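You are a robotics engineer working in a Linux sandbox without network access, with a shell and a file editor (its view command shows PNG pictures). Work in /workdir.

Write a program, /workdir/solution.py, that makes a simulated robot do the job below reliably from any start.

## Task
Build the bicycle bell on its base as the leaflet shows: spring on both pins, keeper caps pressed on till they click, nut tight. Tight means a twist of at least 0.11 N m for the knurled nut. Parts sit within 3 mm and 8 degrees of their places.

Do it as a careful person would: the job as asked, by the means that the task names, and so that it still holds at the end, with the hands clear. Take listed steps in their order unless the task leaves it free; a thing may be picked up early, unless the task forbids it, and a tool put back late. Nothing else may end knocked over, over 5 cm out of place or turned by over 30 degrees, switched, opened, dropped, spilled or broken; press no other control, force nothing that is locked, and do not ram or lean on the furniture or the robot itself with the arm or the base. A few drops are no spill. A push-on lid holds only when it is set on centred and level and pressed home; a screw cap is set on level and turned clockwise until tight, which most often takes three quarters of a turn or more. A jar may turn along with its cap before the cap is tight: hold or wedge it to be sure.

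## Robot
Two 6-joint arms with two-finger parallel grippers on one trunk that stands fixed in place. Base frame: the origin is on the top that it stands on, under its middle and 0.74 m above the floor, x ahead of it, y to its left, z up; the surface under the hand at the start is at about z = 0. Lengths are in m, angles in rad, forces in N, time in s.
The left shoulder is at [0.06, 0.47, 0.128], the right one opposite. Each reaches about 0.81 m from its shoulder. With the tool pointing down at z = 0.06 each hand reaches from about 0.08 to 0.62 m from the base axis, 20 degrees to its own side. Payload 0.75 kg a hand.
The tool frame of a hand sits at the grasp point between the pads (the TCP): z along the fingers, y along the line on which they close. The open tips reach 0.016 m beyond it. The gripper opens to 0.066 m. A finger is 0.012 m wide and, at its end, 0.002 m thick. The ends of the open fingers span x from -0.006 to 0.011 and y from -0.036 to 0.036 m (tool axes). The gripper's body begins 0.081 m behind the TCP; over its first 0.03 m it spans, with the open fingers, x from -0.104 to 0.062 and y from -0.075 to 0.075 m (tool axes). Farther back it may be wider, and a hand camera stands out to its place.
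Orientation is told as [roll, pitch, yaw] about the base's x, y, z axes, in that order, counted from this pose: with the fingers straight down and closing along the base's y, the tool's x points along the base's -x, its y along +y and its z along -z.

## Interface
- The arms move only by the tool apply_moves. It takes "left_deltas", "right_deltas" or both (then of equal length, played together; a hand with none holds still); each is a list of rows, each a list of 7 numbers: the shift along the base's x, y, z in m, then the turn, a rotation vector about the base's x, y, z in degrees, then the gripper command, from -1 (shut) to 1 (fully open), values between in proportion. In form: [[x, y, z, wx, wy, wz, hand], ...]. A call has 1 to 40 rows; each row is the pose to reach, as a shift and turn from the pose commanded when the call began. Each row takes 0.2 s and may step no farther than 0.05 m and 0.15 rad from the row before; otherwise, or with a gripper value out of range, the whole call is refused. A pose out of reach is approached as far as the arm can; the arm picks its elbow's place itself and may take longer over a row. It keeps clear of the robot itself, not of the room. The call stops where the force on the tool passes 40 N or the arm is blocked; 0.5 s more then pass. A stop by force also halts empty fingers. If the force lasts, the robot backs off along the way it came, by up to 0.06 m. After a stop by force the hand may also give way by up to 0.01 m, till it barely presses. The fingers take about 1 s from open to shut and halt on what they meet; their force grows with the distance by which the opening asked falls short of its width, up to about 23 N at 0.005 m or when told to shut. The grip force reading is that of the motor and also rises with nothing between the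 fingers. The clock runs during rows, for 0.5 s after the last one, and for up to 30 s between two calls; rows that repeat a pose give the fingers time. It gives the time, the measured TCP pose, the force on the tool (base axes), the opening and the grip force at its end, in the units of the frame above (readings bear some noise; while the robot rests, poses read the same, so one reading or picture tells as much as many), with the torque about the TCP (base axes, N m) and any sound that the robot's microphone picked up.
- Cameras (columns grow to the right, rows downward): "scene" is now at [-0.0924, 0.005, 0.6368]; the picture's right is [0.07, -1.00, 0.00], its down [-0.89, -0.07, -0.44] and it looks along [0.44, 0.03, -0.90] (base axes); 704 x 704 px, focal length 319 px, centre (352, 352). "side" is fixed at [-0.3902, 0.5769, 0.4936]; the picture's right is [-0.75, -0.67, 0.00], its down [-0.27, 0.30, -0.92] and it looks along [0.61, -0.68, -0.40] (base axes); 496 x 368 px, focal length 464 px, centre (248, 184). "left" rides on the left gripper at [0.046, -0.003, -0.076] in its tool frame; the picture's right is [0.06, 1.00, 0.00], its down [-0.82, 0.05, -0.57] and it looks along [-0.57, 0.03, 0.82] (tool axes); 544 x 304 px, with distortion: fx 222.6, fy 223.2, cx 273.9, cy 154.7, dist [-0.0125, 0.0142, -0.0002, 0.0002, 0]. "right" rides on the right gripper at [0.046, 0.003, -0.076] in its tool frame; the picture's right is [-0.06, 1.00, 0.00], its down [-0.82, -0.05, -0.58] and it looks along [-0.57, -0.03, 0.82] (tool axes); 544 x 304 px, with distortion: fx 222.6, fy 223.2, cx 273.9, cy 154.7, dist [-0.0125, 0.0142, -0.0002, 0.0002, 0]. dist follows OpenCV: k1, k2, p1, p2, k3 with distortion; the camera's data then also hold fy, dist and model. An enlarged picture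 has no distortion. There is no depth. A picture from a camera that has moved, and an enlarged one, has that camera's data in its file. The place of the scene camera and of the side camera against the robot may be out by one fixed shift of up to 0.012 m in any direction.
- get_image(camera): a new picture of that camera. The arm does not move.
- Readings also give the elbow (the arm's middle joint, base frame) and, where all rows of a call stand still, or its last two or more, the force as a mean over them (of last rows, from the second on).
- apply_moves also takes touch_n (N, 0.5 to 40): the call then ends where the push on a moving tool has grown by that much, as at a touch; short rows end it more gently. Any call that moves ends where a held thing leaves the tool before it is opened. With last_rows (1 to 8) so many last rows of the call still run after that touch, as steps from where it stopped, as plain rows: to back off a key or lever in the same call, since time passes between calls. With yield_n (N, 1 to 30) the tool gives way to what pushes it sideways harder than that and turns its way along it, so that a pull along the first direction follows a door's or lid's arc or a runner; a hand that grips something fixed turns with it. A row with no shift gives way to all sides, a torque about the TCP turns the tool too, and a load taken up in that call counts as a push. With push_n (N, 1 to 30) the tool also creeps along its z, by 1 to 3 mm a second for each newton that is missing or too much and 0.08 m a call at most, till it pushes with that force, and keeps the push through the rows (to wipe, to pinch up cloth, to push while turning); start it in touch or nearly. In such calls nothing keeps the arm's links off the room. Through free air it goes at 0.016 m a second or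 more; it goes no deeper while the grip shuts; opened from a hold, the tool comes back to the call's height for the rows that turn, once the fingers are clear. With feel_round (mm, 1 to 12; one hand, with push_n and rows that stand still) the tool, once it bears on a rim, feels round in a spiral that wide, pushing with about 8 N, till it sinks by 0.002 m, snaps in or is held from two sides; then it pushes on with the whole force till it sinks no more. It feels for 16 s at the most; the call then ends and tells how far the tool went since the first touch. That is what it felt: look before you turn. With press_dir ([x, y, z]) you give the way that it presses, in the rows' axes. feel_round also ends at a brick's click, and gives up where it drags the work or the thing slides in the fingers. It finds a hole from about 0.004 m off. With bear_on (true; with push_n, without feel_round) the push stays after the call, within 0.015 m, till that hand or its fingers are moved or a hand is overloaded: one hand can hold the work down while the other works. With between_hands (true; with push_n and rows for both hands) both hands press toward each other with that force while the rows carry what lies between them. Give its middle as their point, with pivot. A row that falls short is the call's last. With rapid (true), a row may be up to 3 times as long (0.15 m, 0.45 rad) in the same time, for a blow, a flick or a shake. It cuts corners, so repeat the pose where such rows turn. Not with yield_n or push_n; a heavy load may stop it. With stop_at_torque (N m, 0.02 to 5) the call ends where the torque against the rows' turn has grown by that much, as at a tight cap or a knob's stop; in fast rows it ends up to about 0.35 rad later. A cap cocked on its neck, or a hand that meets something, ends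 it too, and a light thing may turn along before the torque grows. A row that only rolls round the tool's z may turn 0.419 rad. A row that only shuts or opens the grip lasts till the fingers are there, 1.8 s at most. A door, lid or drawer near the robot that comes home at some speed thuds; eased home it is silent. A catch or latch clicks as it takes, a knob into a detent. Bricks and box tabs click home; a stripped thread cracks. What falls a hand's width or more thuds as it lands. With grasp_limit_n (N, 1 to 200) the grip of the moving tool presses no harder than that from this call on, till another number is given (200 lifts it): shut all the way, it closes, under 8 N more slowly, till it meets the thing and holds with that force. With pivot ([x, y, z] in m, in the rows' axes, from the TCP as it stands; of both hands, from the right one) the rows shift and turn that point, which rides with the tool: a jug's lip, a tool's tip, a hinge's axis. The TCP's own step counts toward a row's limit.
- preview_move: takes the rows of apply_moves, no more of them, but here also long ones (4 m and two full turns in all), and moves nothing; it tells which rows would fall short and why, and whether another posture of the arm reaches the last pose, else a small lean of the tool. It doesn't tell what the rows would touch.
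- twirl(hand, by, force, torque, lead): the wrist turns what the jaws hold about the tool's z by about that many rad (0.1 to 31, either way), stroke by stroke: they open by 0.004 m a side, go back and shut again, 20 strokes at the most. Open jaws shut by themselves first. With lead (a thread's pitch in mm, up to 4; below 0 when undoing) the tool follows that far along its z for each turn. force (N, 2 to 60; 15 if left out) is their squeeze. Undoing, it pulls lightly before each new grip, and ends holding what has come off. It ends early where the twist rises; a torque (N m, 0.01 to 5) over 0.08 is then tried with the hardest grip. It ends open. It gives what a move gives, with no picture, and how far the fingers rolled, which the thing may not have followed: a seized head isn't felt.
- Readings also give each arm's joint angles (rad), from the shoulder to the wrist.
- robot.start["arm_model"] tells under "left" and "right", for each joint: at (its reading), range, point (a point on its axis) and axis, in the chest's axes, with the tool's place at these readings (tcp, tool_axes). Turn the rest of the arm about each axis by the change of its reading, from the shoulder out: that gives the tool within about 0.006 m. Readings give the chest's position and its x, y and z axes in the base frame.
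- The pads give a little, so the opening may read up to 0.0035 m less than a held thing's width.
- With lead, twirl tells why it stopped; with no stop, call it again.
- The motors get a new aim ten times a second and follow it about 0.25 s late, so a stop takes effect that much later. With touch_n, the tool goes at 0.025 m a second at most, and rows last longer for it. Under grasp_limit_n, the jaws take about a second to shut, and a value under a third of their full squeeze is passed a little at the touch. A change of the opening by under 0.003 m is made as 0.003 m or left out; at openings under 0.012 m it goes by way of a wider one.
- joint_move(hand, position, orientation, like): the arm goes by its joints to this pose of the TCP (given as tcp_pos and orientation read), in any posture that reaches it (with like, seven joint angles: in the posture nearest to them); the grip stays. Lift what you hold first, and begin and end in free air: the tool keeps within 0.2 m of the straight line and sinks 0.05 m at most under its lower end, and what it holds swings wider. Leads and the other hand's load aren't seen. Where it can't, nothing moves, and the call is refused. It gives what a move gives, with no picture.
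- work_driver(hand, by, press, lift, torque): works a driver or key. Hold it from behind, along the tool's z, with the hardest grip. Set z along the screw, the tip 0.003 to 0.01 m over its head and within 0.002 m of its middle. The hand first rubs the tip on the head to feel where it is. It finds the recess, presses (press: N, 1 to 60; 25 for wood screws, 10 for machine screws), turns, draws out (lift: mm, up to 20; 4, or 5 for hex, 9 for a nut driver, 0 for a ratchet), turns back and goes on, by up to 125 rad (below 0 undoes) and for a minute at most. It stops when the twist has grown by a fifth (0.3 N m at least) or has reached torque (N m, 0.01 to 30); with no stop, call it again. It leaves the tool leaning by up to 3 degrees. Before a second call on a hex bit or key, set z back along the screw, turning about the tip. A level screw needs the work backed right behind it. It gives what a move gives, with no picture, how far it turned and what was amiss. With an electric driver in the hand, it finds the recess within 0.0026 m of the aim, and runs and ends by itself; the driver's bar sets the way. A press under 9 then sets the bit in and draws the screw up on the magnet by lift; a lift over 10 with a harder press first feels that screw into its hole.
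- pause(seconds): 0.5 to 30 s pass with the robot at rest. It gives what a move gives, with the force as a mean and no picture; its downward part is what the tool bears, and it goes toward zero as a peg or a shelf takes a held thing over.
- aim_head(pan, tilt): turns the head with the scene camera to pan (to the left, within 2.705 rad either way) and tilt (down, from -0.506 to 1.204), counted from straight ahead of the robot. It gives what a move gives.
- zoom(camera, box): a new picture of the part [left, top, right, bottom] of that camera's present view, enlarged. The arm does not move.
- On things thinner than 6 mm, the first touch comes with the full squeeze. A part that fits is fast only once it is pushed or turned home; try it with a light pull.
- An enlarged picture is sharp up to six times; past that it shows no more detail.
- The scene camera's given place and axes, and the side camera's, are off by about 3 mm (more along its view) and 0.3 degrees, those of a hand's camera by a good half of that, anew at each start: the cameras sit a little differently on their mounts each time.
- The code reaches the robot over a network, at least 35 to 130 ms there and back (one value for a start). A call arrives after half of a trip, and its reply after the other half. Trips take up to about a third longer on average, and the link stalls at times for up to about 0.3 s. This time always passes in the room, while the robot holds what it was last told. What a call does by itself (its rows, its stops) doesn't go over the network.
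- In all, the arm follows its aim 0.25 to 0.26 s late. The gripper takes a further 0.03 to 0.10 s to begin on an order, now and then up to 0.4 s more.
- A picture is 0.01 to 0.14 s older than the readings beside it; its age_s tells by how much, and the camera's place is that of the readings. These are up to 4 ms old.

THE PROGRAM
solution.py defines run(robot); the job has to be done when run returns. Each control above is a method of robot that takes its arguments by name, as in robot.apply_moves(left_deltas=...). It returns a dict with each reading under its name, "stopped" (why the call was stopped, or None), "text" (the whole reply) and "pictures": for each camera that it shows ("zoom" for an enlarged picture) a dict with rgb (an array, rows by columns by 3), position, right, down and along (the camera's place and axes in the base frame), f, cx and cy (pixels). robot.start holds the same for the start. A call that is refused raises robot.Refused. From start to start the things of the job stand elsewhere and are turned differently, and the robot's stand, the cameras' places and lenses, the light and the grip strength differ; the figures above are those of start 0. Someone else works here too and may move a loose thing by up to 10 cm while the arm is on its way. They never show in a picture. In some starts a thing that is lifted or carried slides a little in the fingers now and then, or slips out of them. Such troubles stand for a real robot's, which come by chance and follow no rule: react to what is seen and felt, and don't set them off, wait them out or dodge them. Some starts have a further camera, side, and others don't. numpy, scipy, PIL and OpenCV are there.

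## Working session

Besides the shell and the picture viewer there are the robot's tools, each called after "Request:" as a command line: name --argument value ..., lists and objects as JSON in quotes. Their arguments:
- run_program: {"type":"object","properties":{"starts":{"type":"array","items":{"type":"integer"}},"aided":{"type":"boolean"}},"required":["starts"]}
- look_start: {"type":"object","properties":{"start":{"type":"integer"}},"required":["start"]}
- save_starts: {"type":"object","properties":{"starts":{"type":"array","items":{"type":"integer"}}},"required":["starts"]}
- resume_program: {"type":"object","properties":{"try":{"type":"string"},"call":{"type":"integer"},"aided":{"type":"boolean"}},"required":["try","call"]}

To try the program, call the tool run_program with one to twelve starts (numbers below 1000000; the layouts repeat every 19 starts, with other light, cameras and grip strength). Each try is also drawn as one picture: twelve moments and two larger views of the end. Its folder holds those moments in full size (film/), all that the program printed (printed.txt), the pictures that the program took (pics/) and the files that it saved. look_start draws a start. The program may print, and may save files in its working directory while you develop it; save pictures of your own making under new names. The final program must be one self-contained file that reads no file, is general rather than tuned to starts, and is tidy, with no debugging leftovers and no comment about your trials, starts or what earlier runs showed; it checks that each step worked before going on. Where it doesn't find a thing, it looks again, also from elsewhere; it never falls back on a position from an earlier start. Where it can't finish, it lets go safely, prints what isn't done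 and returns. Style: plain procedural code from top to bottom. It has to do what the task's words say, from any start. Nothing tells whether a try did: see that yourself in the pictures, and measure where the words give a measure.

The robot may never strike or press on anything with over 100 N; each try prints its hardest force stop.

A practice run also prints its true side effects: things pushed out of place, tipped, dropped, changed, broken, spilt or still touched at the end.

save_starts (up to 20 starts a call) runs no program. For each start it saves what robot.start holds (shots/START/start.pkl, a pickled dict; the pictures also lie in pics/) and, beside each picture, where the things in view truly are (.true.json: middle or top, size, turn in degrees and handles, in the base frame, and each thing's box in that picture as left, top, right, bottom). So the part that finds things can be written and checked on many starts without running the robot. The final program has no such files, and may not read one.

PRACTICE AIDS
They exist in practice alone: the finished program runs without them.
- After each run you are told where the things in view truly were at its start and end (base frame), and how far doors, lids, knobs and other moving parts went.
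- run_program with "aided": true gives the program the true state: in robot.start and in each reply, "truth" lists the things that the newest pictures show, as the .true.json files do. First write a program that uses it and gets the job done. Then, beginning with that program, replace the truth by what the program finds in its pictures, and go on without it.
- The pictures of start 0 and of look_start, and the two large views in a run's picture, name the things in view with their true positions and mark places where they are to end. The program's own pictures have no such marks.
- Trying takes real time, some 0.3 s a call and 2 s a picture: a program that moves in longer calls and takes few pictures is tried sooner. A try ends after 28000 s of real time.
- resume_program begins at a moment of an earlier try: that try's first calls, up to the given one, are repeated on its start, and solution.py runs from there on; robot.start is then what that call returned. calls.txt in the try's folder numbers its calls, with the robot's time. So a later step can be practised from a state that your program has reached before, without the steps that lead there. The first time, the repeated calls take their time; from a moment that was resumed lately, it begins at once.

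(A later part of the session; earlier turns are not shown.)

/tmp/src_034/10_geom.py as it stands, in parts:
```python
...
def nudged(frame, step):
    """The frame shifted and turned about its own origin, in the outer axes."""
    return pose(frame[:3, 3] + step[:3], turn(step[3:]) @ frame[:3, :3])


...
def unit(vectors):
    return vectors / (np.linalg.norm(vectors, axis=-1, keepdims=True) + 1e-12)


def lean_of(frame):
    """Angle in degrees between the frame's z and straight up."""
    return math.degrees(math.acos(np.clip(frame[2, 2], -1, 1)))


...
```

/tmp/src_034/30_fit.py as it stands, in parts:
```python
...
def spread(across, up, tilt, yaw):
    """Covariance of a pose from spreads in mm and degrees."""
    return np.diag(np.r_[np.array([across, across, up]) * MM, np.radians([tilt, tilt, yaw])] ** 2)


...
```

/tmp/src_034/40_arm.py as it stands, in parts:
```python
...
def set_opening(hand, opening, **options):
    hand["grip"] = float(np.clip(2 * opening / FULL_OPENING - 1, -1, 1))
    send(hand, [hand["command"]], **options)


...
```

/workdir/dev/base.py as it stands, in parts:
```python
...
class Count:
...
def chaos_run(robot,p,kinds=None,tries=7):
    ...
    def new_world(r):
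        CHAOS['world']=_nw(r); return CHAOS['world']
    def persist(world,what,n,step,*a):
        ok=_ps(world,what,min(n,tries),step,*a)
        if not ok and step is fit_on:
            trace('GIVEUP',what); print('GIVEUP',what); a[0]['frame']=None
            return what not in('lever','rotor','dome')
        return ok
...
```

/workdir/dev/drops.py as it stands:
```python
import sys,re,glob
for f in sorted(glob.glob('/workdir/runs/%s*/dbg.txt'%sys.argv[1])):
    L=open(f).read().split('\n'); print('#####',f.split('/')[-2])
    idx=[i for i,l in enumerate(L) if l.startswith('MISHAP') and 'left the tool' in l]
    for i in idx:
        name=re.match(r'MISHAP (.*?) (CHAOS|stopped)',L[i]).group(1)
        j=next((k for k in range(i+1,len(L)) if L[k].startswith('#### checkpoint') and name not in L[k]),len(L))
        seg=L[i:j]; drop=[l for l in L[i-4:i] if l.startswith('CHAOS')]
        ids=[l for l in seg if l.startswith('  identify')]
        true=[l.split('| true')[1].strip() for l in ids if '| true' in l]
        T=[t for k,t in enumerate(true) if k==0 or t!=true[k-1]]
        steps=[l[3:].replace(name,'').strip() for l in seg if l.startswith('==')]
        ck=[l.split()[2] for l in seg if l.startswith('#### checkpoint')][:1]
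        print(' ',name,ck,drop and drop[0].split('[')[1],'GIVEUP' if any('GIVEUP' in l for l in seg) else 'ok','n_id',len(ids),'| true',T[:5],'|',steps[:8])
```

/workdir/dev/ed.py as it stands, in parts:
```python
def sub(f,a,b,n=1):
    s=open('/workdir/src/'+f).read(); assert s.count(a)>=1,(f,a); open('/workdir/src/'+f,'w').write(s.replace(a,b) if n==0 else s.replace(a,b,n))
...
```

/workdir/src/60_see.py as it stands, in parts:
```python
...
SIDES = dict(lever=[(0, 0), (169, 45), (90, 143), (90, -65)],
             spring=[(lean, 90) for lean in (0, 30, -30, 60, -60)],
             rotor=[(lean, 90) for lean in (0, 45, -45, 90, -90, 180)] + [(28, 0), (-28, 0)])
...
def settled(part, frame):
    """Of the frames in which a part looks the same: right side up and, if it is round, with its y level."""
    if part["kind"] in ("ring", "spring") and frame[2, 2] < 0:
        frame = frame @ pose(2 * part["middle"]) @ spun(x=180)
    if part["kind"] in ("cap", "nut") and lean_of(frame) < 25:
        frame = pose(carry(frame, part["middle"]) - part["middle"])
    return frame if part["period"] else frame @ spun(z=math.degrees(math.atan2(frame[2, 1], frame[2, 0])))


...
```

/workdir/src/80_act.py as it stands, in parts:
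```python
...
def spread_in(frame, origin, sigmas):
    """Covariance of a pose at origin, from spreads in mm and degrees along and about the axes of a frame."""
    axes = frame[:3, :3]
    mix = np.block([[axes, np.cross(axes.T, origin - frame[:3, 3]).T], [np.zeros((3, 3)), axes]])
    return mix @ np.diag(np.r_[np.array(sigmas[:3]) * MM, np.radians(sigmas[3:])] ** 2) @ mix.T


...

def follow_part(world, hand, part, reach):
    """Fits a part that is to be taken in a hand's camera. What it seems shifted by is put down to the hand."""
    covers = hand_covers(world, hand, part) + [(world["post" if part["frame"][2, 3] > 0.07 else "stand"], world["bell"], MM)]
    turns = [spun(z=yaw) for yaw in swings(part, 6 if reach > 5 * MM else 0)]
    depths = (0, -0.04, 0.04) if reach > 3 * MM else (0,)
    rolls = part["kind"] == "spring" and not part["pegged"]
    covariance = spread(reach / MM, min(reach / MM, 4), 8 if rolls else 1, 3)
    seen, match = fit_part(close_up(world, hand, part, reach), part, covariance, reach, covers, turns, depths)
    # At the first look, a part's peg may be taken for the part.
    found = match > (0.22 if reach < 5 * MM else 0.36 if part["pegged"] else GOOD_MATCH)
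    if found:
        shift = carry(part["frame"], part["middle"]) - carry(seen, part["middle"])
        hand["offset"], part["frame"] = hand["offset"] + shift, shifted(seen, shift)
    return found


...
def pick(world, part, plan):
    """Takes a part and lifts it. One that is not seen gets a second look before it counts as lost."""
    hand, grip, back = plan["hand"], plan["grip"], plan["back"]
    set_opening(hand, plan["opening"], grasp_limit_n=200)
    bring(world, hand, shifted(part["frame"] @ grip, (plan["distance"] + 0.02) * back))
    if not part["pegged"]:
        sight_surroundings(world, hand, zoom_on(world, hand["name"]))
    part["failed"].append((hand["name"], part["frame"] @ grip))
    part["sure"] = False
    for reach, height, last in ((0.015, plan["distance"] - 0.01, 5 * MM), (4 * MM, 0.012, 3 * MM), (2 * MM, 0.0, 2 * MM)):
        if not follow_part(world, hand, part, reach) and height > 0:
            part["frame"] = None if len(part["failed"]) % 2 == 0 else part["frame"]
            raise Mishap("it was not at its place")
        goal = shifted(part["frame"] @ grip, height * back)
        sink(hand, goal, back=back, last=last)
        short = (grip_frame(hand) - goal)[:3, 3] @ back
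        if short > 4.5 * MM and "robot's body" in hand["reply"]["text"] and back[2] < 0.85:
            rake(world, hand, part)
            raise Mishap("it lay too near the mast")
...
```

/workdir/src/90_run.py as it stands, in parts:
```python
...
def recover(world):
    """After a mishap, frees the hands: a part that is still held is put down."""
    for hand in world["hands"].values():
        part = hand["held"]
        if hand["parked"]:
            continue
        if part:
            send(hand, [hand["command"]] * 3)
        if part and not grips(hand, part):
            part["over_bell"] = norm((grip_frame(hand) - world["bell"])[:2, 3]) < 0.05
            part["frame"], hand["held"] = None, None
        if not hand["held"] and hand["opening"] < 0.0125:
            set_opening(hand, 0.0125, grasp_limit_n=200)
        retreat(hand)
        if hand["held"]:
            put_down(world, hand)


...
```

```bash
cd /workdir; cat src/50_clear.py; cat src/10_geom.py
```

```text
# ---------------------------------------------------------------- keeping clear

# Boxes in the grip frame around the rail, the hand's camera, the motor with its bracket, and the wrist.
BODY = np.array([[[-26, -77, -114], [23, 77, -86]], [[-43, -14, -114], [61, 14, -86]],
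                 [[-116, -27, -154], [30, 27, -106]], [[-42, -38, -230], [36, 38, -114]]]) * MM
BODY_CORNERS = np.array([corner for low, high in BODY for corner in itertools.product(*zip(low, high))])
ARM_RADIUS = 0.05
MAST_FOOT = 0.053


def robot_shape(hands):
    """The mast and the arms' feet."""
    shape = new_shape(20)
    add_lathe(shape, 0, 0, [(MAST_FOOT / MM, 0), (MAST_FOOT / MM, 40)])
    add_prism(shape, box(-27, 29, -26, 26), 40, 85)
    add_solid(shape, np.r_[round_points(2, 0, 15, 85, 12), round_points(-118, 0, 15, 460, 12)])
    for hand in hands:
        x, y = hand["shoulder"][:2] / MM
        add_lathe(shape, x, y, [(118, 0), (118, 20), (90, 20), (90, 160)])
        add_prism(shape, box(x - 220, x, y - 75, y + 75), 0, 80)
    return finish(shape)


def obstacles(placed):
    """Joins shapes, given with their frames, to one set of surface points and one of solids."""
    points, planes = [], []
    for shape, frame in placed:
        for solid in shape["solids"]:
            points.append(carry(frame, solid["skin"]))
            normals = solid["planes"][:, :3] @ frame[:3, :3].T
            planes.append(np.c_[normals, solid["planes"][:, 3] - normals @ frame[:3, 3]])
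    starts = np.cumsum([0] + [len(item) for item in planes[:-1]])
    return dict(points=np.concatenate(points), planes=np.concatenate(planes), starts=starts)


def room_for(blocks, points):
    """For each point, its distance from the nearest solid or from the table, rather too small than too large."""
    beyond = points @ blocks["planes"][:, :3].T + blocks["planes"][:, 3]
    return np.minimum(np.maximum.reduceat(beyond, blocks["starts"], axis=1).min(1), points[:, 2])


def clearance(blocks, frame, opening):
    """The room around the fingers, and the room around the rest of the hand, at a grip frame."""
    local = carry(inverse(frame), blocks["points"])
    local = np.r_[local[np.linalg.norm(local + 0.1 * UP, axis=1) < 0.2], [[0, 0, 1]]]
    x, y, back = local[:, 0], np.abs(local[:, 1]) - opening / 2, -local[:, 2]
    near, far, outer = (np.interp(back, [-0.01, 0.04, 0.056], np.array(sizes) * MM)
                        for sizes in ([2.8, 13.3, 24], [1.2, 19.7, 31], [-2.4, 18.6, 27]))
    finger = np.maximum.reduce([-back, back - 0.09, 0.1 * back - y, 0.92 * (y - outer), 0.98 * (x - near), 0.94 * (-x - far)])
    body = np.linalg.norm(np.maximum(BODY[:, :1] - local, local - BODY[:, 1:]).clip(0), axis=2)
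    tips = np.r_[finger_corners(opening, -1, 0), finger_corners(opening, 1, 0)] * MM
    room = room_for(blocks, carry(frame, np.r_[tips, BODY_CORNERS]))
    return min(finger.min(), room[:8].min()), min(body.min(), room[8:].min())


def arm_clearance(blocks, hand, angles):
    _, elbow, wrist = arm_pose(hand, angles)
    return room_for(blocks, np.linspace(wrist, elbow, 6)).min() - ARM_RADIUS


def within_limits(hand, angles):
    return np.clip(angles, hand["limits"][:, 0] + 0.07, hand["limits"][:, 1] - 0.07)


def moved(hand, angles, shift):
    """The posture with the tool shifted, and drawn in as far as the reach asks."""
    frame = shifted(arm_pose(hand, angles)[0], shift)
    while arm_angles(hand, frame)[2] < 0.6 and norm(frame[:2, 3] - hand["shoulder"][:2]) > 0.1:
        frame[:2, 3] -= 0.01 * unit(frame[:2, 3] - hand["shoulder"][:2])
    return within_limits(hand, arm_angles(hand, frame, angles[4]))


def along_route(stops, step):
    """Postures along straight lines between the stops, at most step (rad) apart, and closer near both ends."""
    marks = np.r_[0, np.cumsum(np.abs(np.diff(stops, axis=0)).max(1) + 1e-6)]
    shares = np.linspace(0, 1, int(1.5 * marks[-1] / step) + 3)
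    shares = shares * shares * (3 - 2 * shares)
    return np.array([np.interp(shares * marks[-1], marks, column) for column in np.transpose(stops)]).T


def travel_room(blocks, hand, angles):
    frame = arm_pose(hand, angles)[0] @ pose(hand["tips"])
    room = min(*clearance(blocks, frame, hand["opening"]), arm_clearance(blocks, hand, angles))
    if hand["held"]:
        load = np.concatenate([solid["corners"][::3] for solid in hand["held"]["shape"]["solids"]])
        room = min(room, room_for(blocks, carry(frame @ hand["hold"], load)).min())
    return room


def cheapest(options, finish_cost, bound=math.inf):
    """The best of (cost, choice) options once finish_cost(choice) has added the rest of each cost."""
    best = bound, None
    for cost, choice in sorted(options, key=lambda item: item[0]):
        if cost >= best[0]:
            break
        rest, result = finish_cost(choice)
        if cost + rest < best[0]:
            best = cost + rest, result
    return best if best[1] is not None else (math.inf, None)


def length_of(first, second):
    return np.abs((second - first) * [1, 1, 1, 0.5, 0.5, 0.35]).max()


def danger(blocks, hand, angles):
    """How bad a posture is on the way: near to something or, with a load, needlessly high."""
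    lofty = max(0, arm_pose(hand, angles)[0][2, 3] - 0.17) if hand["held"] else 0
    return math.exp((0.032 - travel_room(blocks, hand, angles)) / 0.007) + 20 * lofty


def risk(blocks, hand, first, second, step=0.04):
    """The length of the way between two postures, with each bit counted the more, the nearer it comes to something."""
    length = length_of(first, second)
    postures = np.linspace(first, second, int(length / step) + 2)
    return length * (1 + np.mean([danger(blocks, hand, angles) for angles in (postures[1:] + postures[:-1]) / 2]))


def ways_out(blocks, hand, angles):
    """The best few postures in the open that lie straight up or back from this one, each with its risk."""
    frame, found = arm_pose(hand, angles)[0], []
    back, inward = -frame[:3, 2], unit((hand["shoulder"] - frame[:3, 3]) * [1, 1, 0])
    ways = [UP] + ([back, back + UP] if back[2] < 0.98 else [])
    if travel_room(blocks, hand, angles) < 0.025:
        ways += [UP + 0.6 * turn(UP * angle) @ inward for angle in np.arange(4) * np.pi / 2]
    for way in ways:
        for distance in (0.02, 0.05, 0.1, 0.17):
            end = moved(hand, angles, distance * unit(way))
            cost = risk(blocks, hand, angles, end, 0.025)
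            found.append((cost + 0.2 * danger(blocks, hand, end), cost, end))
    return [item[1:] for item in sorted(found, key=lambda item: item[0])[:3]]


def plan_route(blocks, hand, start, goal):
    """The stops of the least risky way between two postures."""
    def finish_cost(stops):
        legs = list(zip(stops, stops[1:]))
        return sum(risk(blocks, hand, *leg) - length_of(*leg) for leg in legs), [start, *stops, goal]

    options = []
    for (out_cost, first), (in_cost, last) in itertools.product(ways_out(blocks, hand, start), ways_out(blocks, hand, goal)):
        middle = (first + last) / 2
        level = UP * max(0, arm_pose(hand, last)[0][2, 3] - arm_pose(hand, first)[0][2, 3])
        for stops in ([first, last], [first, moved(hand, first, level), last], [first, moved(hand, middle, 0.08 * UP), last],
                      [first, moved(hand, first, 0.12 * UP), moved(hand, last, 0.12 * UP), last]):
            options.append((out_cost + in_cost + sum(map(length_of, stops, stops[1:])) + 0.1 * len(stops), stops))
    return cheapest(options, finish_cost)[1]


def travel(blocks, hand, frame):
    """Takes the fingertips to a frame in free air."""
    route = plan_route(blocks, hand, angles_now(hand, hand["read"]), within_limits(hand, arm_angles(hand, as_read(hand, frame))))
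    trace_route(blocks, hand, route)
    hand["retreat"] = None
    commands, reach = [], norm(hand["read"][:2, 3] - hand["shoulder"][:2])
    postures = along_route(route, 0.12)
    for share, angles in zip(np.linspace(0, 1, len(postures)), postures):
        tool = arm_pose(hand, angles)[0]
        sag = 0.085 * (norm(tool[:2, 3] - hand["shoulder"][:2]) - reach)
        lead = hand["lead"] * (1 - share * np.array([1, 1, 0, 1, 1, 1])) + [0, 0, sag, 0, 0, 0]
        commands.append(nudged(tool, lead))
    hand["lead"], hand["play"] = lead, np.zeros(3)
    # Where the wrist is nearly straight, a tool pose does not tell which way it is to bend on.
    straight = np.minimum(np.abs(postures[:-1, 4]), np.abs(postures[1:, 4])) < 0.2
    for near, group in itertools.groupby(zip(straight, commands[1:], postures[1:]), key=lambda item: item[0]):
        if near:
            for _, command, angles in group:
                by_joints(hand, pose(command[:3, 3], arm_pose(hand, angles)[0][:3, :3]), angles)
        else:
            rows = [command for _, command, _ in group]
            send(hand, rows + rows[-1:])
    hand["retreat"] = hand["read"][:3, 3]


def park(blocks, hand):
    if not hand["parked"]:
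        travel(blocks, hand, pose([*hand["shoulder"][:2] + [0.2, 0], 0.23], DOWN))
        hand["parked"] = True
# ---------------------------------------------------------------- poses

def turn(vector):
    """Rotation matrix of a rotation vector."""
    return cv2.Rodrigues(np.asarray(vector, float))[0]


def turn_of(matrix):
    """Rotation vector of a rotation matrix."""
    return Rotation.from_matrix(matrix[:3, :3]).as_rotvec()


def pose(position=(0, 0, 0), rotation=None):
    result = np.eye(4)
    result[:3, 3] = position
    if rotation is not None:
        result[:3, :3] = rotation
    return result


def spun(x=0.0, y=0.0, z=0.0):
    """Pose that only turns, by a rotation vector in degrees."""
    return pose(rotation=turn(np.radians([x, y, z])))


def inverse(frame):
    return pose(-frame[:3, :3].T @ frame[:3, 3], frame[:3, :3].T)


def carry(frame, points):
    return np.asarray(points) @ frame[:3, :3].T + frame[:3, 3]


def shifted(frame, shift):
    return pose(frame[:3, 3] + shift, frame[:3, :3])


def nudged(frame, step):
    """The frame shifted and turned about its own origin, in the outer axes."""
    return pose(frame[:3, 3] + step[:3], turn(step[3:]) @ frame[:3, :3])


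def gap(start, end):
    """The step with which nudged() takes start to end."""
    return np.r_[end[:3, 3] - start[:3, 3], turn_of(end[:3, :3] @ start[:3, :3].T)]


def norm(vector):
    return float(np.linalg.norm(vector))


def unit(vectors):
    return vectors / (np.linalg.norm(vectors, axis=-1, keepdims=True) + 1e-12)


def lean_of(frame):
    """Angle in degrees between the frame's z and straight up."""
    return math.degrees(math.acos(np.clip(frame[2, 2], -1, 1)))


def yaw_of(frame):
    return math.degrees(math.atan2(frame[1, 0] - frame[0, 1], frame[0, 0] + frame[1, 1]))


def wrapped(angle, period=360.0):
    return (angle + period / 2) % period - period / 2


# ---------------------------------------------------------------- shapes
# A shape holds points on its sharp edges (with tangents), cones and smooth hulls whose
# outlines depend on the view, and convex solids for hiding and collision. Sizes are given in mm.

def new_shape(step=0.6):
    return dict(step=step, points=[], tangents=[], probes=[], cones=[], hulls=[], solids=[])


def add_edge(shape, points, tangents, probes):
    shape["points"].append(points * MM)
    shape["tangents"].append(unit(tangents))
    shape["probes"].append(probes * MM)


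def add_solid(shape, corners):
    corners = np.asarray(corners, float) * MM
    hull, middle = ConvexHull(corners), corners.mean(0)
    radius = np.linalg.norm(corners - middle, axis=1).max()
    spacing = np.clip(radius / 10, 1.2 * MM, 10 * MM)
    skin = np.concatenate([np.linspace(corners[a], corners[b], int(norm(corners[a] - corners[b]) / spacing) + 2)
                           for face in hull.simplices for a, b in zip(face, np.roll(face, 1))])
    skin = skin[np.unique(np.round(skin / spacing), axis=0, return_index=True)[1]]
    shape["solids"].append(dict(planes=np.unique(hull.equations.round(7), axis=0), corners=corners, skin=skin,
                                middle=middle, radius=radius))


def round_points(x, y, radius, z, count, start=0.0, end=360.0):
    angles = np.radians(start + (end - start) * (np.arange(count) + 0.5) / count)
    return np.c_[x + radius * np.cos(angles), y + radius * np.sin(angles), np.full(count, z)]


def add_circle(shape, x, y, radius, z, side=0, start=0.0, end=360.0):
    """A round edge; side is +1 for an upper edge, -1 for a lower one and 0 for a bore's mouth."""
    count = max(12, int(math.radians(end - start) * round(radius) / shape["step"]))
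    points = round_points(x, y, radius, z, count, start, end)
    outward = unit(points - [x, y, z])
    probes = points + 0.2 * (outward - [0, 0, side]) if side else points + [0, 0, 1e3]
    add_edge(shape, points, np.cross([0, 0, 1], outward), probes)


def add_line(shape, start, end, probe=(0, 0, 1e3)):
    start, end = np.asarray(start, float), np.asarray(end, float)
    count = max(1, int(round(norm(end - start)) / shape["step"]))
    points = start + (end - start) * ((np.arange(count) + 0.5) / count)[:, None]
    add_edge(shape, points, np.tile(end - start, (count, 1)), points + probe)


def add_lathe(shape, x, y, profile):
    """A turned body; the profile lists (radius, height) from the bottom up."""
    for index, (radius, z) in enumerate(profile):
        rises = index + 1 < len(profile) and profile[index + 1][1] > z
        add_circle(shape, x, y, radius, z, -1 if rises else 1)
        if rises:
            upper, top = profile[index + 1]
            shape["cones"].append((np.eye(3), *np.array([x, y, radius, z, upper, top]) * MM))
            add_solid(shape, np.r_[round_points(x, y, radius, z, 16), round_points(x, y, upper, top, 16)])


def add_tube(shape, radius, start, end, z):
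    """A cylinder that lies along x."""
    axes = np.array([[0, 1, 0], [0, 0, 1], [1, 0, 0]], float)
    shape["cones"].append((axes, *np.array([0, z, radius, start, radius, end]) * MM))
    add_solid(shape, np.r_[round_points(0, z, radius, start, 12), round_points(0, z, radius, end, 12)] @ axes)


def add_prism(shape, outline, bottom, top, solid=True, posts=True):
    """An upright prism over a counter-clockwise outline."""
    outline = np.asarray(outline, float)
    for here, there in zip(outline, np.roll(outline, -1, 0)):
        outward = 0.2 * unit(np.array([there[1] - here[1], here[0] - there[0]]))
        add_line(shape, [*here, top], [*there, top], [*outward, -0.2])
        add_line(shape, [*here, bottom], [*there, bottom], [*outward, 0.2])
        if posts:
            add_line(shape, [*here, bottom], [*here, top], [*outward, 0])
    if solid:
        add_solid(shape, [[*corner, z] for corner in outline for z in (bottom, top)])


def add_smooth(shape, profile):
    """A smooth convex turned body, of which only the outline shows."""
    shape["hulls"].append(np.concatenate([round_points(0, 0, r, z, 120) for r, z in profile]) * MM)
    add_solid(shape, np.concatenate([round_points(0, 0, r - 0.2, z, 16) for r, z in profile[::2]]))


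def bar(angle, near, far, half, half_far=None):
    """Outline of a bar that points away from the origin at an angle in degrees."""
    half_far = half if half_far is None else half_far
    corners = np.array([[near, -half], [far, -half_far], [far, half_far], [near, half]])
    return corners @ spun(z=angle)[:2, :2].T


def box(left, right, front, back):
    return [[left, front], [right, front], [right, back], [left, back]]


TEETH = (np.arange(22) + 0.5) * 360 / 22


def teeth(root, tip):
    """Outline of the gear."""
    angles = np.radians(TEETH[:, None] + [-7.2, -1.5, 1.5, 7.2]).ravel()
    return np.tile([root, tip, tip, root], len(TEETH))[:, None] * np.c_[np.cos(angles), np.sin(angles)]


def depth_in(solid, points):
    """How deep each point lies in the solid; negative outside."""
    return -(points @ solid["planes"][:, :3].T + solid["planes"][:, 3]).max(1)


def finish(shape):
    """Joins the edge lists and drops the edges that a neighbouring solid makes flush."""
    points, tangents, probes = (np.concatenate(shape[key]) for key in ("points", "tangents", "probes"))
    keep = np.ones(len(points), bool)
    for solid in shape["solids"]:
        keep &= depth_in(solid, probes) < 0
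    shape.update(points=points[keep], tangents=tangents[keep], probes=None)
    return shape


def hidden(shape, frame, eye, points, slack=0.0):
    """Which of the points the shape at this frame hides from the eye."""
    local = inverse(frame)
    eye, points = carry(local, eye), carry(local, points)
    rays = unit(eye - points)
    points = points + 0.3 * MM * rays
    result = np.zeros(len(points), bool)
    for solid in shape["solids"]:
        apart = np.linalg.norm(np.cross(solid["middle"] - points, rays), axis=1)
        near = np.flatnonzero((apart < solid["radius"] + slack) & ~result)
        if len(near):
            normals = solid["planes"][:, :3].T
            outside = points[near] @ normals + solid["planes"][:, 3] + 0.04 * MM - slack
            rates = rays[near] @ normals
            reach = -outside / np.where(np.abs(rates) < 1e-9, 1e-9, rates)
            enters = np.where(rates < -1e-9, reach, 0).max(1).clip(0)
            leaves = np.where(rates >= -1e-9, reach, np.inf).min(1)
            result[near] = enters < leaves
    return result


def outlines(shape, eye):
    """Points and tangents of all edges and outlines for an eye in the shape's own frame."""
    points, tangents = [shape["points"]], [shape["tangents"]]
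    for axes, x, y, r0, z0, r1, z1 in shape["cones"]:
        ex, ey, ez = axes @ eye
        cosine = (r0 + (r1 - r0) * (ez - z0) / (z1 - z0)) / max(math.hypot(ex - x, ey - y), 1e-9)
        if abs(cosine) < 0.98:
            count = max(1, int(round((z1 - z0) / MM) / shape["step"]))
            for sign in (-1, 1):
                angle = math.atan2(ey - y, ex - x) + sign * math.acos(cosine)
                c, s = math.cos(angle), math.sin(angle)
                low, high = np.array([[x + r0 * c, y + r0 * s, z0], [x + r1 * c, y + r1 * s, z1]]) @ axes
                points.append(low + (high - low) * ((np.arange(count) + 0.5) / count)[:, None])
                tangents.append(np.tile(unit(high - low), (count, 1)))
    for cloud in shape["hulls"]:
        along = unit(cloud.mean(0) - eye)
        first = unit(np.cross(along, [0.31, 0.95, 0.02]))
        angles = np.linspace(0, 2 * np.pi, 120, endpoint=False)[:, None]
        ways = np.cos(angles) * first + np.sin(angles) * np.cross(along, first)
        flat = (cloud - eye) / ((cloud - eye) @ along)[:, None]
        points.append(cloud[(flat @ ways.T).argmax(0)])
        tangents.append(np.cross(along, ways))
    return np.concatenate(points), np.concatenate(tangents)
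```

```bash
cd /workdir; cat > /tmp/e.py <<'EOF'
exec(open('/workdir/dev/ed.py').read())
sub('80_act.py','''    rolls = part["kind"] == "spring" and not part["pegged"]
    covariance = spread(reach / MM, min(reach / MM, 4), 8 if rolls else 1, 3)
''','''    covariance = spread(reach / MM, min(reach / MM, 4), 1, 3)
    if may_roll(part):
        covariance += spread_in(part["frame"], part["frame"][:3, 3], (0, 0, 0, 8, 0, 0))
''')
sub('80_act.py','''def follow_part(''','''def may_roll(part):
    return part["kind"] == "spring" and not part["pegged"]


def follow_part(''')
sub('80_act.py','''    for reach, height, last in ((0.015, plan["distance"] - 0.01, 5 * MM), (4 * MM, 0.012, 3 * MM), (2 * MM, 0.0, 2 * MM)):
''','''    lowest = -0.8 * MM * may_roll(part)
    for reach, height, last in ((0.015, plan["distance"] - 0.01, 5 * MM), (4 * MM, 0.012, 3 * MM), (2 * MM, lowest, 2 * MM)):
''')
sub('60_see.py','(0, 30, -30, 60, -60)]','(0, 30, -30, 60, -60, 90)]')
sub('60_see.py','''    if part["kind"] in ("cap", "nut") and lean_of(frame) < 25:
''','''    if part["kind"] == "spring" and abs(frame[2, 0]) < 0.2:
        frame = nudged(frame, np.r_[0, 0, 0, np.cross(frame[:3, 0], unit(frame[:3, 0] * [1, 1, 0]))])
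    if part["kind"] in ("cap", "nut") and lean_of(frame) < 25:
''')
sub('90_run.py','''        if not hand["held"] and hand["opening"] < 0.0125:
            set_opening(hand, 0.0125, grasp_limit_n=200)
''','''        if not hand["held"] and hand["grip"] == -1:
            set_opening(hand, max(0.0125, hand["opening"] + 0.006), grasp_limit_n=200)
''')
EOF
python /tmp/e.py
cat > solution.py <<'EOF'
exec(open('/workdir/dev/base.py').read())
def _run(robot):
    world = new_world(robot)
    if persist(world, "survey", 3, prepare):
        for part in world["parts"][:2]:
            if not persist(world, part["name"], 24, fit_on, part):
                break
    persist(world, "arms", 3, park_both)
    print([p['name'] for p in world['parts'] if p['built']])
def run(robot): chaos_run(robot, 1.0, ['spring'], 8)
EOF
```

```text
(no output)
```

Request:
run_program --starts '[0,2,5,7,9,11,13,16]' --aided true

```text
start 0: the program ran to its end; ended at 214 s after 171 calls; force stops 0; side effects: none; picture: runs/040_start0/film.png
truly, at the start (base frame, m): thumb lever middle [0.169, 0.236, 0.032], turned -110.0 degrees; return spring middle [0.142, 0.142, 0.025], turned -110.0 degrees; step gear middle [0.088, 0.273, 0.027], turned -110.0 degrees; bell rotor middle [0.1, -0.017, 0.013], turned -52.0 degrees; striker ring middle [0.156, -0.121, 0.025], turned -83.0 degrees; striker ring middle [0.162, -0.176, 0.025], turned -83.0 degrees; bell dome middle [0.323, 0.123, 0.018], turned -9.0 degrees; keeper cap middle [0.168, -0.226, 0.024], turned -83.0 degrees; keeper cap middle [0.174, -0.27, 0.024], turned -83.0 degrees; knurled nut middle [0.376, -0.183, 0.007], turned 66.0 degrees; leaflet middle [0.525, -0.019, 0.133], turned -83.0 degrees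; dome board middle [0.219, -0.184, 0.013], turned -83.0 degrees; gear board middle [0.117, 0.204, 0.016], turned -110.0 degrees
truly, at the end (base frame, m): thumb lever middle [0.211, 0.12, 0.087], turned -90.0 degrees; return spring middle [0.201, 0.09, 0.081], turned 85.0 degrees; step gear middle [0.089, 0.273, 0.027], turned -110.0 degrees; bell rotor middle [0.1, -0.017, 0.013], turned -52.0 degrees; striker ring middle [0.156, -0.121, 0.025], turned -83.0 degrees; striker ring middle [0.162, -0.176, 0.025], turned -83.0 degrees; bell dome middle [0.323, 0.123, 0.018], turned -9.0 degrees; keeper cap middle [0.168, -0.226, 0.024], turned -83.0 degrees; keeper cap middle [0.174, -0.27, 0.024], turned -83.0 degrees; knurled nut middle [0.376, -0.183, 0.007], turned 66.0 degrees; dome board middle [0.219, -0.184, 0.013], turned -83.0 degrees; gear board middle [0.117, 0.204, 0.016], turned -110.0 degrees; stock pack middle [0.622, -0.47, 0.03], turned -98.0 degrees
Trouble with the spring: CHAOS the held thing left the tool
['lever', 'spring']
time 200

start 2: the program ran to its end; ended at 199 s after 172 calls; force stops 0; side effects: none; picture: runs/040_start2/film.png
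truly, at the start (base frame, m): thumb lever middle [0.385, 0.35, 0.032], turned -116.0 degrees; return spring middle [0.348, 0.259, 0.025], turned -116.0 degrees; step gear middle [0.309, 0.395, 0.027], turned -116.0 degrees; bell rotor middle [0.313, 0.199, 0.014], turned -132.0 degrees; striker ring middle [0.292, -0.083, 0.025], turned -89.0 degrees; striker ring middle [0.293, -0.138, 0.025], turned -89.0 degrees; bell dome middle [0.332, -0.322, 0.018], turned 95.0 degrees; keeper cap middle [0.294, -0.188, 0.024], turned -89.0 degrees; keeper cap middle [0.295, -0.233, 0.024], turned -89.0 degrees; knurled nut middle [0.236, -0.016, 0.007], turned -32.0 degrees; dome board middle [0.349, -0.153, 0.013], turned -89.0 degrees; gear board middle [0.33, 0.324, 0.016], turned -116.0 degrees; leaflet middle [0.592, 0.075, 0.133], turned -89.0 degrees
truly, at the end (base frame, m): thumb lever middle [0.311, 0.12, 0.087], turned -90.0 degrees; return spring middle [0.301, 0.09, 0.081], turned -93.0 degrees; step gear middle [0.309, 0.395, 0.027], turned -116.0 degrees; bell rotor middle [0.313, 0.199, 0.014], turned -132.0 degrees; striker ring middle [0.292, -0.083, 0.025], turned -89.0 degrees; striker ring middle [0.293, -0.138, 0.025], turned -89.0 degrees; bell dome middle [0.332, -0.322, 0.018], turned 95.0 degrees; keeper cap middle [0.294, -0.188, 0.024], turned -89.0 degrees; keeper cap middle [0.295, -0.233, 0.024], turned -89.0 degrees; knurled nut middle [0.236, -0.016, 0.007], turned -32.0 degrees; gear board middle [0.33, 0.324, 0.016], turned -116.0 degrees; dome board middle [0.349, -0.153, 0.013], turned -89.0 degrees
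Trouble with the spring: CHAOS the held thing left the tool
['lever', 'spring']
time 188

start 5: the program ran to its end; ended at 276 s after 232 calls; force stops 0; side effects: none; picture: runs/040_start5/film.png
truly, at the start (base frame, m): thumb lever middle [0.162, 0.212, 0.032], turned -88.0 degrees; return spring middle [0.172, 0.115, 0.025], turned -88.0 degrees; step gear middle [0.074, 0.217, 0.027], turned -88.0 degrees; bell rotor middle [0.136, 0.037, 0.014], turned -72.0 degrees; striker ring middle [0.18, -0.198, 0.025], turned -55.0 degrees; striker ring middle [0.211, -0.243, 0.025], turned -55.0 degrees; bell dome middle [0.35, -0.207, 0.032], turned -140.0 degrees; keeper cap middle [0.24, -0.284, 0.024], turned -55.0 degrees; keeper cap middle [0.266, -0.321, 0.024], turned -55.0 degrees; knurled nut middle [0.133, -0.02, 0.007], turned 89.0 degrees; dome board middle [0.265, -0.224, 0.013], turned -55.0 degrees; leaflet middle [0.547, 0.124, 0.133], turned -90.0 degrees; gear board middle [0.126, 0.163, 0.016], turned -88.0 degrees
truly, at the end (base frame, m): thumb lever middle [0.211, 0.07, 0.087], turned -88.0 degrees; return spring middle [0.202, 0.039, 0.081], turned 85.0 degrees; step gear middle [0.074, 0.217, 0.027], turned -88.0 degrees; bell rotor middle [0.136, 0.037, 0.014], turned -71.0 degrees; striker ring middle [0.18, -0.198, 0.025], turned -55.0 degrees; striker ring middle [0.211, -0.243, 0.025], turned -55.0 degrees; bell dome middle [0.35, -0.207, 0.032], turned -140.0 degrees; keeper cap middle [0.24, -0.284, 0.024], turned -55.0 degrees; keeper cap middle [0.266, -0.321, 0.024], turned -55.0 degrees; knurled nut middle [0.133, -0.02, 0.007], turned 89.0 degrees; dome board middle [0.265, -0.224, 0.013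], turned -55.0 degrees; gear board middle [0.126, 0.163, 0.016], turned -88.0 degrees; stock pack middle [0.622, -0.52, 0.03], turned -98.0 degrees
Trouble with the spring: CHAOS the held thing left the tool
['lever', 'spring']
time 254

start 7: the program ran to its end; ended at 199 s after 168 calls; force stops 0; side effects: none; picture: runs/040_start7/film.png
truly, at the start (base frame, m): thumb lever middle [0.114, 0.264, 0.032], turned -81.0 degrees; return spring middle [0.137, 0.169, 0.025], turned -81.0 degrees; step gear middle [0.026, 0.257, 0.027], turned -81.0 degrees; bell rotor middle [0.104, -0.004, 0.013], turned 136.0 degrees; striker ring middle [0.148, -0.084, 0.025], turned -90.0 degrees; striker ring middle [0.148, -0.139, 0.025], turned -90.0 degrees; bell dome middle [0.242, -0.298, 0.018], turned -157.0 degrees; knurled nut middle [0.131, -0.299, 0.007], turned 143.0 degrees; leaflet middle [0.425, 0.22, 0.133], turned -80.0 degrees; dome board middle [0.203, -0.153, 0.013], turned -90.0 degrees; gear board middle [0.084, 0.211, 0.016], turned -81.0 degrees
truly, at the end (base frame, m): thumb lever middle [0.161, 0.12, 0.087], turned -91.0 degrees; return spring middle [0.151, 0.09, 0.081], turned -94.0 degrees; step gear middle [0.026, 0.256, 0.027], turned -81.0 degrees; bell rotor middle [0.104, -0.004, 0.013], turned 136.0 degrees; striker ring middle [0.148, -0.084, 0.025], turned -90.0 degrees; striker ring middle [0.148, -0.139, 0.025], turned -90.0 degrees; bell dome middle [0.242, -0.298, 0.018], turned -157.0 degrees; knurled nut middle [0.131, -0.299, 0.007], turned 143.0 degrees; leaflet middle [0.425, 0.22, 0.133], turned -80.0 degrees; stock pack middle [0.572, -0.47, 0.03], turned -98.0 degrees; dome board middle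 [0.203, -0.153, 0.013], turned -90.0 degrees; gear board middle [0.084, 0.21, 0.016], turned -81.0 degrees
Trouble with the spring: CHAOS the held thing left the tool
['lever', 'spring']
time 182

start 9: the program ran to its end; ended at 1266 s after 591 calls; force stops 0; side effects: none; picture: runs/040_start9/film.png
truly, at the start (base frame, m): thumb lever middle [0.264, 0.142, 0.032], turned -120.0 degrees; return spring middle [0.221, 0.054, 0.025], turned -120.0 degrees; step gear middle [0.192, 0.192, 0.027], turned -120.0 degrees; bell rotor middle [0.327, 0.068, 0.008], turned 86.0 degrees; striker ring middle [0.276, -0.223, 0.025], turned -84.0 degrees; striker ring middle [0.281, -0.278, 0.025], turned -84.0 degrees; bell dome middle [0.413, -0.062, 0.018], turned 169.0 degrees; keeper cap middle [0.286, -0.327, 0.024], turned -84.0 degrees; keeper cap middle [0.291, -0.372, 0.024], turned -84.0 degrees; knurled nut middle [0.174, -0.291, 0.007], turned -175.0 degrees; dome board middle [0.338, -0.287, 0.013], turned -84.0 degrees; gear board middle [0.208, 0.12, 0.016], turned -120.0 degrees; leaflet middle [0.603, -0.092, 0.133], turned -96.0 degrees
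truly, at the end (base frame, m): thumb lever middle [0.261, -0.029, 0.087], turned -91.0 degrees; return spring middle [0.222, 0.055, 0.025], turned -121.0 degrees; step gear middle [0.192, 0.192, 0.027], turned -120.0 degrees; bell rotor middle [0.327, 0.068, 0.008], turned 86.0 degrees; striker ring middle [0.276, -0.223, 0.025], turned -84.0 degrees; striker ring middle [0.281, -0.278, 0.025], turned -84.0 degrees; bell dome middle [0.413, -0.062, 0.018], turned 169.0 degrees; keeper cap middle [0.286, -0.327, 0.024], turned -84.0 degrees; keeper cap middle [0.291, -0.372, 0.024], turned -84.0 degrees; knurled nut middle [0.174, -0.291, 0.007], turned -175.0 degrees; dome board middle [0.338, -0.287, 0.013], turned -84.0 degrees; gear board middle [0.208, 0.119, 0.016], turned -120.0 degrees
Trouble with the spring: CHAOS the held thing left the tool
Trouble with the spring: it was not found
Trouble with the spring: it was not found
Trouble with the spring: it was not found
Trouble with the spring: it was not found
Trouble with the spring: it was not found
Trouble with the spring: it was not found
Trouble with the spring: it was not found
GIVEUP spring
['lever']
time 838

start 11: the program ran to its end; ended at 742 s after 574 calls; force stops 0; side effects: none; picture: runs/040_start11/film.png
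truly, at the start (base frame, m): thumb lever middle [0.226, 0.254, 0.032], turned -76.0 degrees; return spring middle [0.256, 0.161, 0.025], turned -76.0 degrees; step gear middle [0.138, 0.239, 0.027], turned -76.0 degrees; bell rotor middle [0.392, 0.085, 0.013], turned -22.0 degrees; striker ring middle [0.233, -0.105, 0.025], turned -77.0 degrees; striker ring middle [0.246, -0.159, 0.025], turned -77.0 degrees; bell dome middle [0.355, -0.198, 0.032], turned 57.0 degrees; keeper cap middle [0.257, -0.207, 0.024], turned -77.0 degrees; keeper cap middle [0.267, -0.251, 0.024], turned -77.0 degrees; knurled nut middle [0.26, -0.317, 0.007], turned -36.0 degrees; dome board middle [0.303, -0.161, 0.013], turned -77.0 degrees; gear board middle [0.2, 0.198, 0.016], turned -76.0 degrees; leaflet middle [0.648, -0.009, 0.133], turned -95.0 degrees
truly, at the end (base frame, m): thumb lever middle [0.315, 0.123, 0.087], turned -114.0 degrees; return spring middle [0.301, 0.089, 0.081], turned 87.0 degrees; step gear middle [0.139, 0.239, 0.027], turned -76.0 degrees; bell rotor middle [0.392, 0.085, 0.013], turned -22.0 degrees; striker ring middle [0.233, -0.105, 0.025], turned -77.0 degrees; striker ring middle [0.246, -0.159, 0.025], turned -77.0 degrees; bell dome middle [0.355, -0.198, 0.032], turned 57.0 degrees; keeper cap middle [0.257, -0.207, 0.024], turned -77.0 degrees; keeper cap middle [0.267, -0.251, 0.024], turned -77.0 degrees; knurled nut middle [0.26, -0.317, 0.007], turned -36.0 degrees; gear board middle [0.201, 0.198, 0.016], turned -76.0 degrees; dome board middle [0.303, -0.161, 0.013], turned -77.0 degrees
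Trouble with the spring: CHAOS the held thing left the tool
Trouble with the spring: what was taken for it is something else
Trouble with the spring: what was taken for it is something else
Trouble with the spring: stopped in row 1 (left hand): the held thing left the tool; the commanded pose is now the measured one
Trouble with the spring: the fingers did not get down to it
['lever', 'spring']
time 618

start 13: the program ran to its end; ended at 213 s after 169 calls; force stops 0; side effects: none; picture: runs/040_start13/film.png
truly, at the start (base frame, m): thumb lever middle [0.291, 0.326, 0.032], turned -73.0 degrees; return spring middle [0.326, 0.235, 0.025], turned -73.0 degrees; step gear middle [0.204, 0.307, 0.027], turned -73.0 degrees; bell rotor middle [0.312, 0.038, 0.013], turned 13.0 degrees; striker ring middle [0.172, -0.151, 0.025], turned -106.0 degrees; striker ring middle [0.157, -0.204, 0.025], turned -106.0 degrees; bell dome middle [0.085, -0.141, 0.018], turned -3.0 degrees; keeper cap middle [0.143, -0.252, 0.024], turned -106.0 degrees; keeper cap middle [0.131, -0.295, 0.024], turned -106.0 degrees; knurled nut middle [0.348, -0.022, 0.007], turned 128.0 degrees; dome board middle [0.206, -0.233, 0.013], turned -106.0 degrees; gear board middle [0.268, 0.269, 0.016], turned -73.0 degrees; leaflet middle [0.558, 0.01, 0.133], turned -105.0 degrees
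truly, at the end (base frame, m): thumb lever middle [0.211, 0.07, 0.087], turned -89.0 degrees; return spring middle [0.202, 0.04, 0.081], turned -94.0 degrees; step gear middle [0.205, 0.308, 0.027], turned -73.0 degrees; bell rotor middle [0.312, 0.038, 0.013], turned 13.0 degrees; striker ring middle [0.172, -0.151, 0.025], turned -106.0 degrees; striker ring middle [0.157, -0.204, 0.025], turned -106.0 degrees; bell dome middle [0.085, -0.141, 0.018], turned -3.0 degrees; keeper cap middle [0.143, -0.252, 0.024], turned -106.0 degrees; keeper cap middle [0.131, -0.295, 0.024], turned -106.0 degrees; knurled nut middle [0.348, -0.022, 0.007], turned 128.0 degrees; gear board middle [0.268, 0.269, 0.016], turned -73.0 degrees; dome board middle [0.206, -0.233, 0.013], turned -106.0 degrees; stock pack middle [0.622, -0.52, 0.03], turned -98.0 degrees
Trouble with the spring: CHAOS the held thing left the tool
['lever', 'spring']
time 186

start 16: the program ran to its end; ended at 205 s after 174 calls; force stops 0; side effects: none; picture: runs/040_start16/film.png
truly, at the start (base frame, m): thumb lever middle [0.246, 0.211, 0.032], turned -73.0 degrees; return spring middle [0.281, 0.12, 0.025], turned -73.0 degrees; step gear middle [0.159, 0.193, 0.027], turned -73.0 degrees; bell rotor middle [0.135, -0.067, 0.013], turned 154.0 degrees; striker ring middle [0.208, -0.17, 0.025], turned -78.0 degrees; striker ring middle [0.22, -0.224, 0.025], turned -78.0 degrees; bell dome middle [0.082, -0.146, 0.018], turned -90.0 degrees; keeper cap middle [0.231, -0.273, 0.024], turned -78.0 degrees; keeper cap middle [0.24, -0.317, 0.024], turned -78.0 degrees; knurled nut middle [0.187, -0.408, 0.007], turned 100.0 degrees; dome board middle [0.277, -0.227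, 0.013], turned -78.0 degrees; gear board middle [0.223, 0.155, 0.016], turned -73.0 degrees; leaflet middle [0.551, -0.099, 0.133], turned -77.0 degrees
truly, at the end (base frame, m): thumb lever middle [0.211, 0.02, 0.087], turned -87.0 degrees; return spring middle [0.202, -0.011, 0.081], turned 85.0 degrees; step gear middle [0.16, 0.193, 0.027], turned -73.0 degrees; bell rotor middle [0.135, -0.067, 0.013], turned 154.0 degrees; striker ring middle [0.208, -0.17, 0.025], turned -78.0 degrees; striker ring middle [0.22, -0.224, 0.025], turned -78.0 degrees; bell dome middle [0.082, -0.146, 0.018], turned -90.0 degrees; keeper cap middle [0.231, -0.273, 0.024], turned -78.0 degrees; keeper cap middle [0.24, -0.317, 0.024], turned -78.0 degrees; knurled nut middle [0.187, -0.408, 0.007], turned 100.0 degrees; dome board middle [0.277, -0.227, 0.013], turned -78.0 degrees; gear board middle [0.224, 0.155, 0.016], turned -73.0 degrees; stock pack middle [0.622, -0.57, 0.03], turned -98.0 degrees
Trouble with the spring: CHAOS the held thing left the tool
['lever', 'spring']
time 194
```

```bash
cd /workdir; python dev/drops.py 040; grep -n "MISHAP\|== \|identify \|####\|CHAOS" runs/040_start9/dbg.txt | head -70
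```

```text
##### 040_start0
  spring ['163'] 0.2047, 0.0976, 0.1129] ok n_id 0 | true [] | []
##### 040_start11
  spring ['146'] 0.2525, 0.14, 0.1714] ok n_id 35 | true ['[233. 120.  17.] 135', '[371. 202.   3.] 180'] | ['shove  left [0.02 0.03 0.  ]', 'plan  left -48.0', 'plan  left -24.0', 'plan  left -12.0']
  spring ['452'] [] ok n_id 6 | true ['[371. 202.   3.] 180'] | ['plan  left -24.0', 'plan  left -12.0']
##### 040_start13
  spring ['158'] 0.2094, 0.0373, 0.1071] ok n_id 0 | true [] | []
##### 040_start16
  spring ['164'] 0.1998, 0.0008, 0.1144] ok n_id 0 | true [] | []
##### 040_start2
  spring ['162'] 0.3055, 0.0865, 0.1136] ok n_id 0 | true [] | []
##### 040_start5
  spring ['141'] 0.1286, 0.1004, 0.1609] ok n_id 3 | true ['[133. 114.  17.] 0'] | ['plan  left 12.0']
##### 040_start7
  spring ['159'] 0.141, 0.0877, 0.1063] ok n_id 0 | true [] | []
##### 040_start9
  spring ['155'] 0.2133, 0.0539, 0.0973] GIVEUP n_id 28 | true ['[222.  55.  25.] 0'] | []
15:  identify rotor scene [325.  69.   7.] 90 0.66 | true [327.  68.   8.] 90
17:  identify dome scene [411. -61.  18.] 1 0.64 | true [413. -62.  18.] 0
19:  identify dome scene [408. -62.  22.] 7 0.4 | true [413. -62.  18.] 0
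21:  identify nut scene [ 172. -289.    7.] 0 0.72 | true [ 174. -291.    7.] 0
37:#### checkpoint 35 lever t=66
38:== plan lever left 12.0
141:#### checkpoint 115 spring t=127
142:== plan spring right -12.0
184:CHAOS drop spring [0.2133, 0.0539, 0.0973]
185:  REPLY CHAOS the held thing left the tool 
186:MISHAP spring CHAOS the held thing left the tool
187:#### checkpoint 155 spring t=160
200:  identify spring left [248. -58.  92.] 75 0.05 | true [222.  55.  25.] 0
206:  identify spring right [203. 495.   3.] 60 0.05 | true [222.  55.  25.] 0
225:  identify spring right [201. 508.   3.] 63 0.02 | true [222.  55.  25.] 0
227:  identify spring right [ 226. -130.    9.] 60 0.07 | true [222.  55.  25.] 0
242:MISHAP spring it was not found
243:#### checkpoint 220 spring t=274
256:  identify spring left [236. -51.  81.] 56 0.06 | true [222.  55.  25.] 0
262:  identify spring right [203. 512.   3.] 42 0.03 | true [222.  55.  25.] 0
281:  identify spring right [210. 494.   3.] 87 0.02 | true [222.  55.  25.] 0
296:MISHAP spring it was not found
297:#### checkpoint 280 spring t=368
314:  identify spring right [194. 526.   3.] 31 0.03 | true [222.  55.  25.] 0
316:  identify spring right [242. -54.  93.] 84 0.09 | true [222.  55.  25.] 0
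335:  identify spring right [198. 507.   3.] 79 0.02 | true [222.  55.  25.] 0
337:  identify spring right [ 227. -136.    9.] 27 0.12 | true [222.  55.  25.] 0
339:  identify spring right [231. 475.   3.] 29 0.02 | true [222.  55.  25.] 0
354:MISHAP spring it was not found
355:#### checkpoint 345 spring t=473
372:  identify spring right [195. 525.   3.] 32 0.03 | true [222.  55.  25.] 0
391:  identify spring right [211. 494.   3.] 84 0.02 | true [222.  55.  25.] 0
393:  identify spring right [ 227. -136.    9.] 27 0.09 | true [222.  55.  25.] 0
395:  identify spring right [284. -66.  88.] 6 0.03 | true [222.  55.  25.] 0
410:MISHAP spring it was not found
411:#### checkpoint 409 spring t=576
428:  identify spring right [211. 485.   6.] 27 0.04 | true [222.  55.  25.] 0
430:  identify spring right [238. -41.  81.] 5 0.1 | true [222.  55.  25.] 0
449:  identify spring right [210. 495.   3.] 89 0.02 | true [222.  55.  25.] 0
451:  identify spring right [282. -73.  93.] 29 0.05 | true [222.  55.  25.] 0
466:MISHAP spring it was not found
467:#### checkpoint 469 spring t=674
484:  identify spring right [190. 527.   3.] 15 0.05 | true [222.  55.  25.] 0
486:  identify spring right [212. 477.   3.] 55 0.02 | true [222.  55.  25.] 0
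505:  identify spring right [217. 477.   3.] 59 0.01 | true [222.  55.  25.] 0
507:  identify spring right [283. -53.  90.] 78 0.05 | true [222.  55.  25.] 0
522:MISHAP spring it was not found
523:#### checkpoint 529 spring t=759
540:  identify spring right [194. 523.   3.] 27 0.03 | true [222.  55.  25.] 0
542:  identify spring right [243. -46.  87.] 3 0.1 | true [222.  55.  25.] 0
561:  identify spring right [216. 451.   3.] 59 0.01 | true [222.  55.  25.] 0
563:  identify spring right [283. -68.  89.] 89 0.06 | true [222.  55.  25.] 0
578:MISHAP spring it was not found
```

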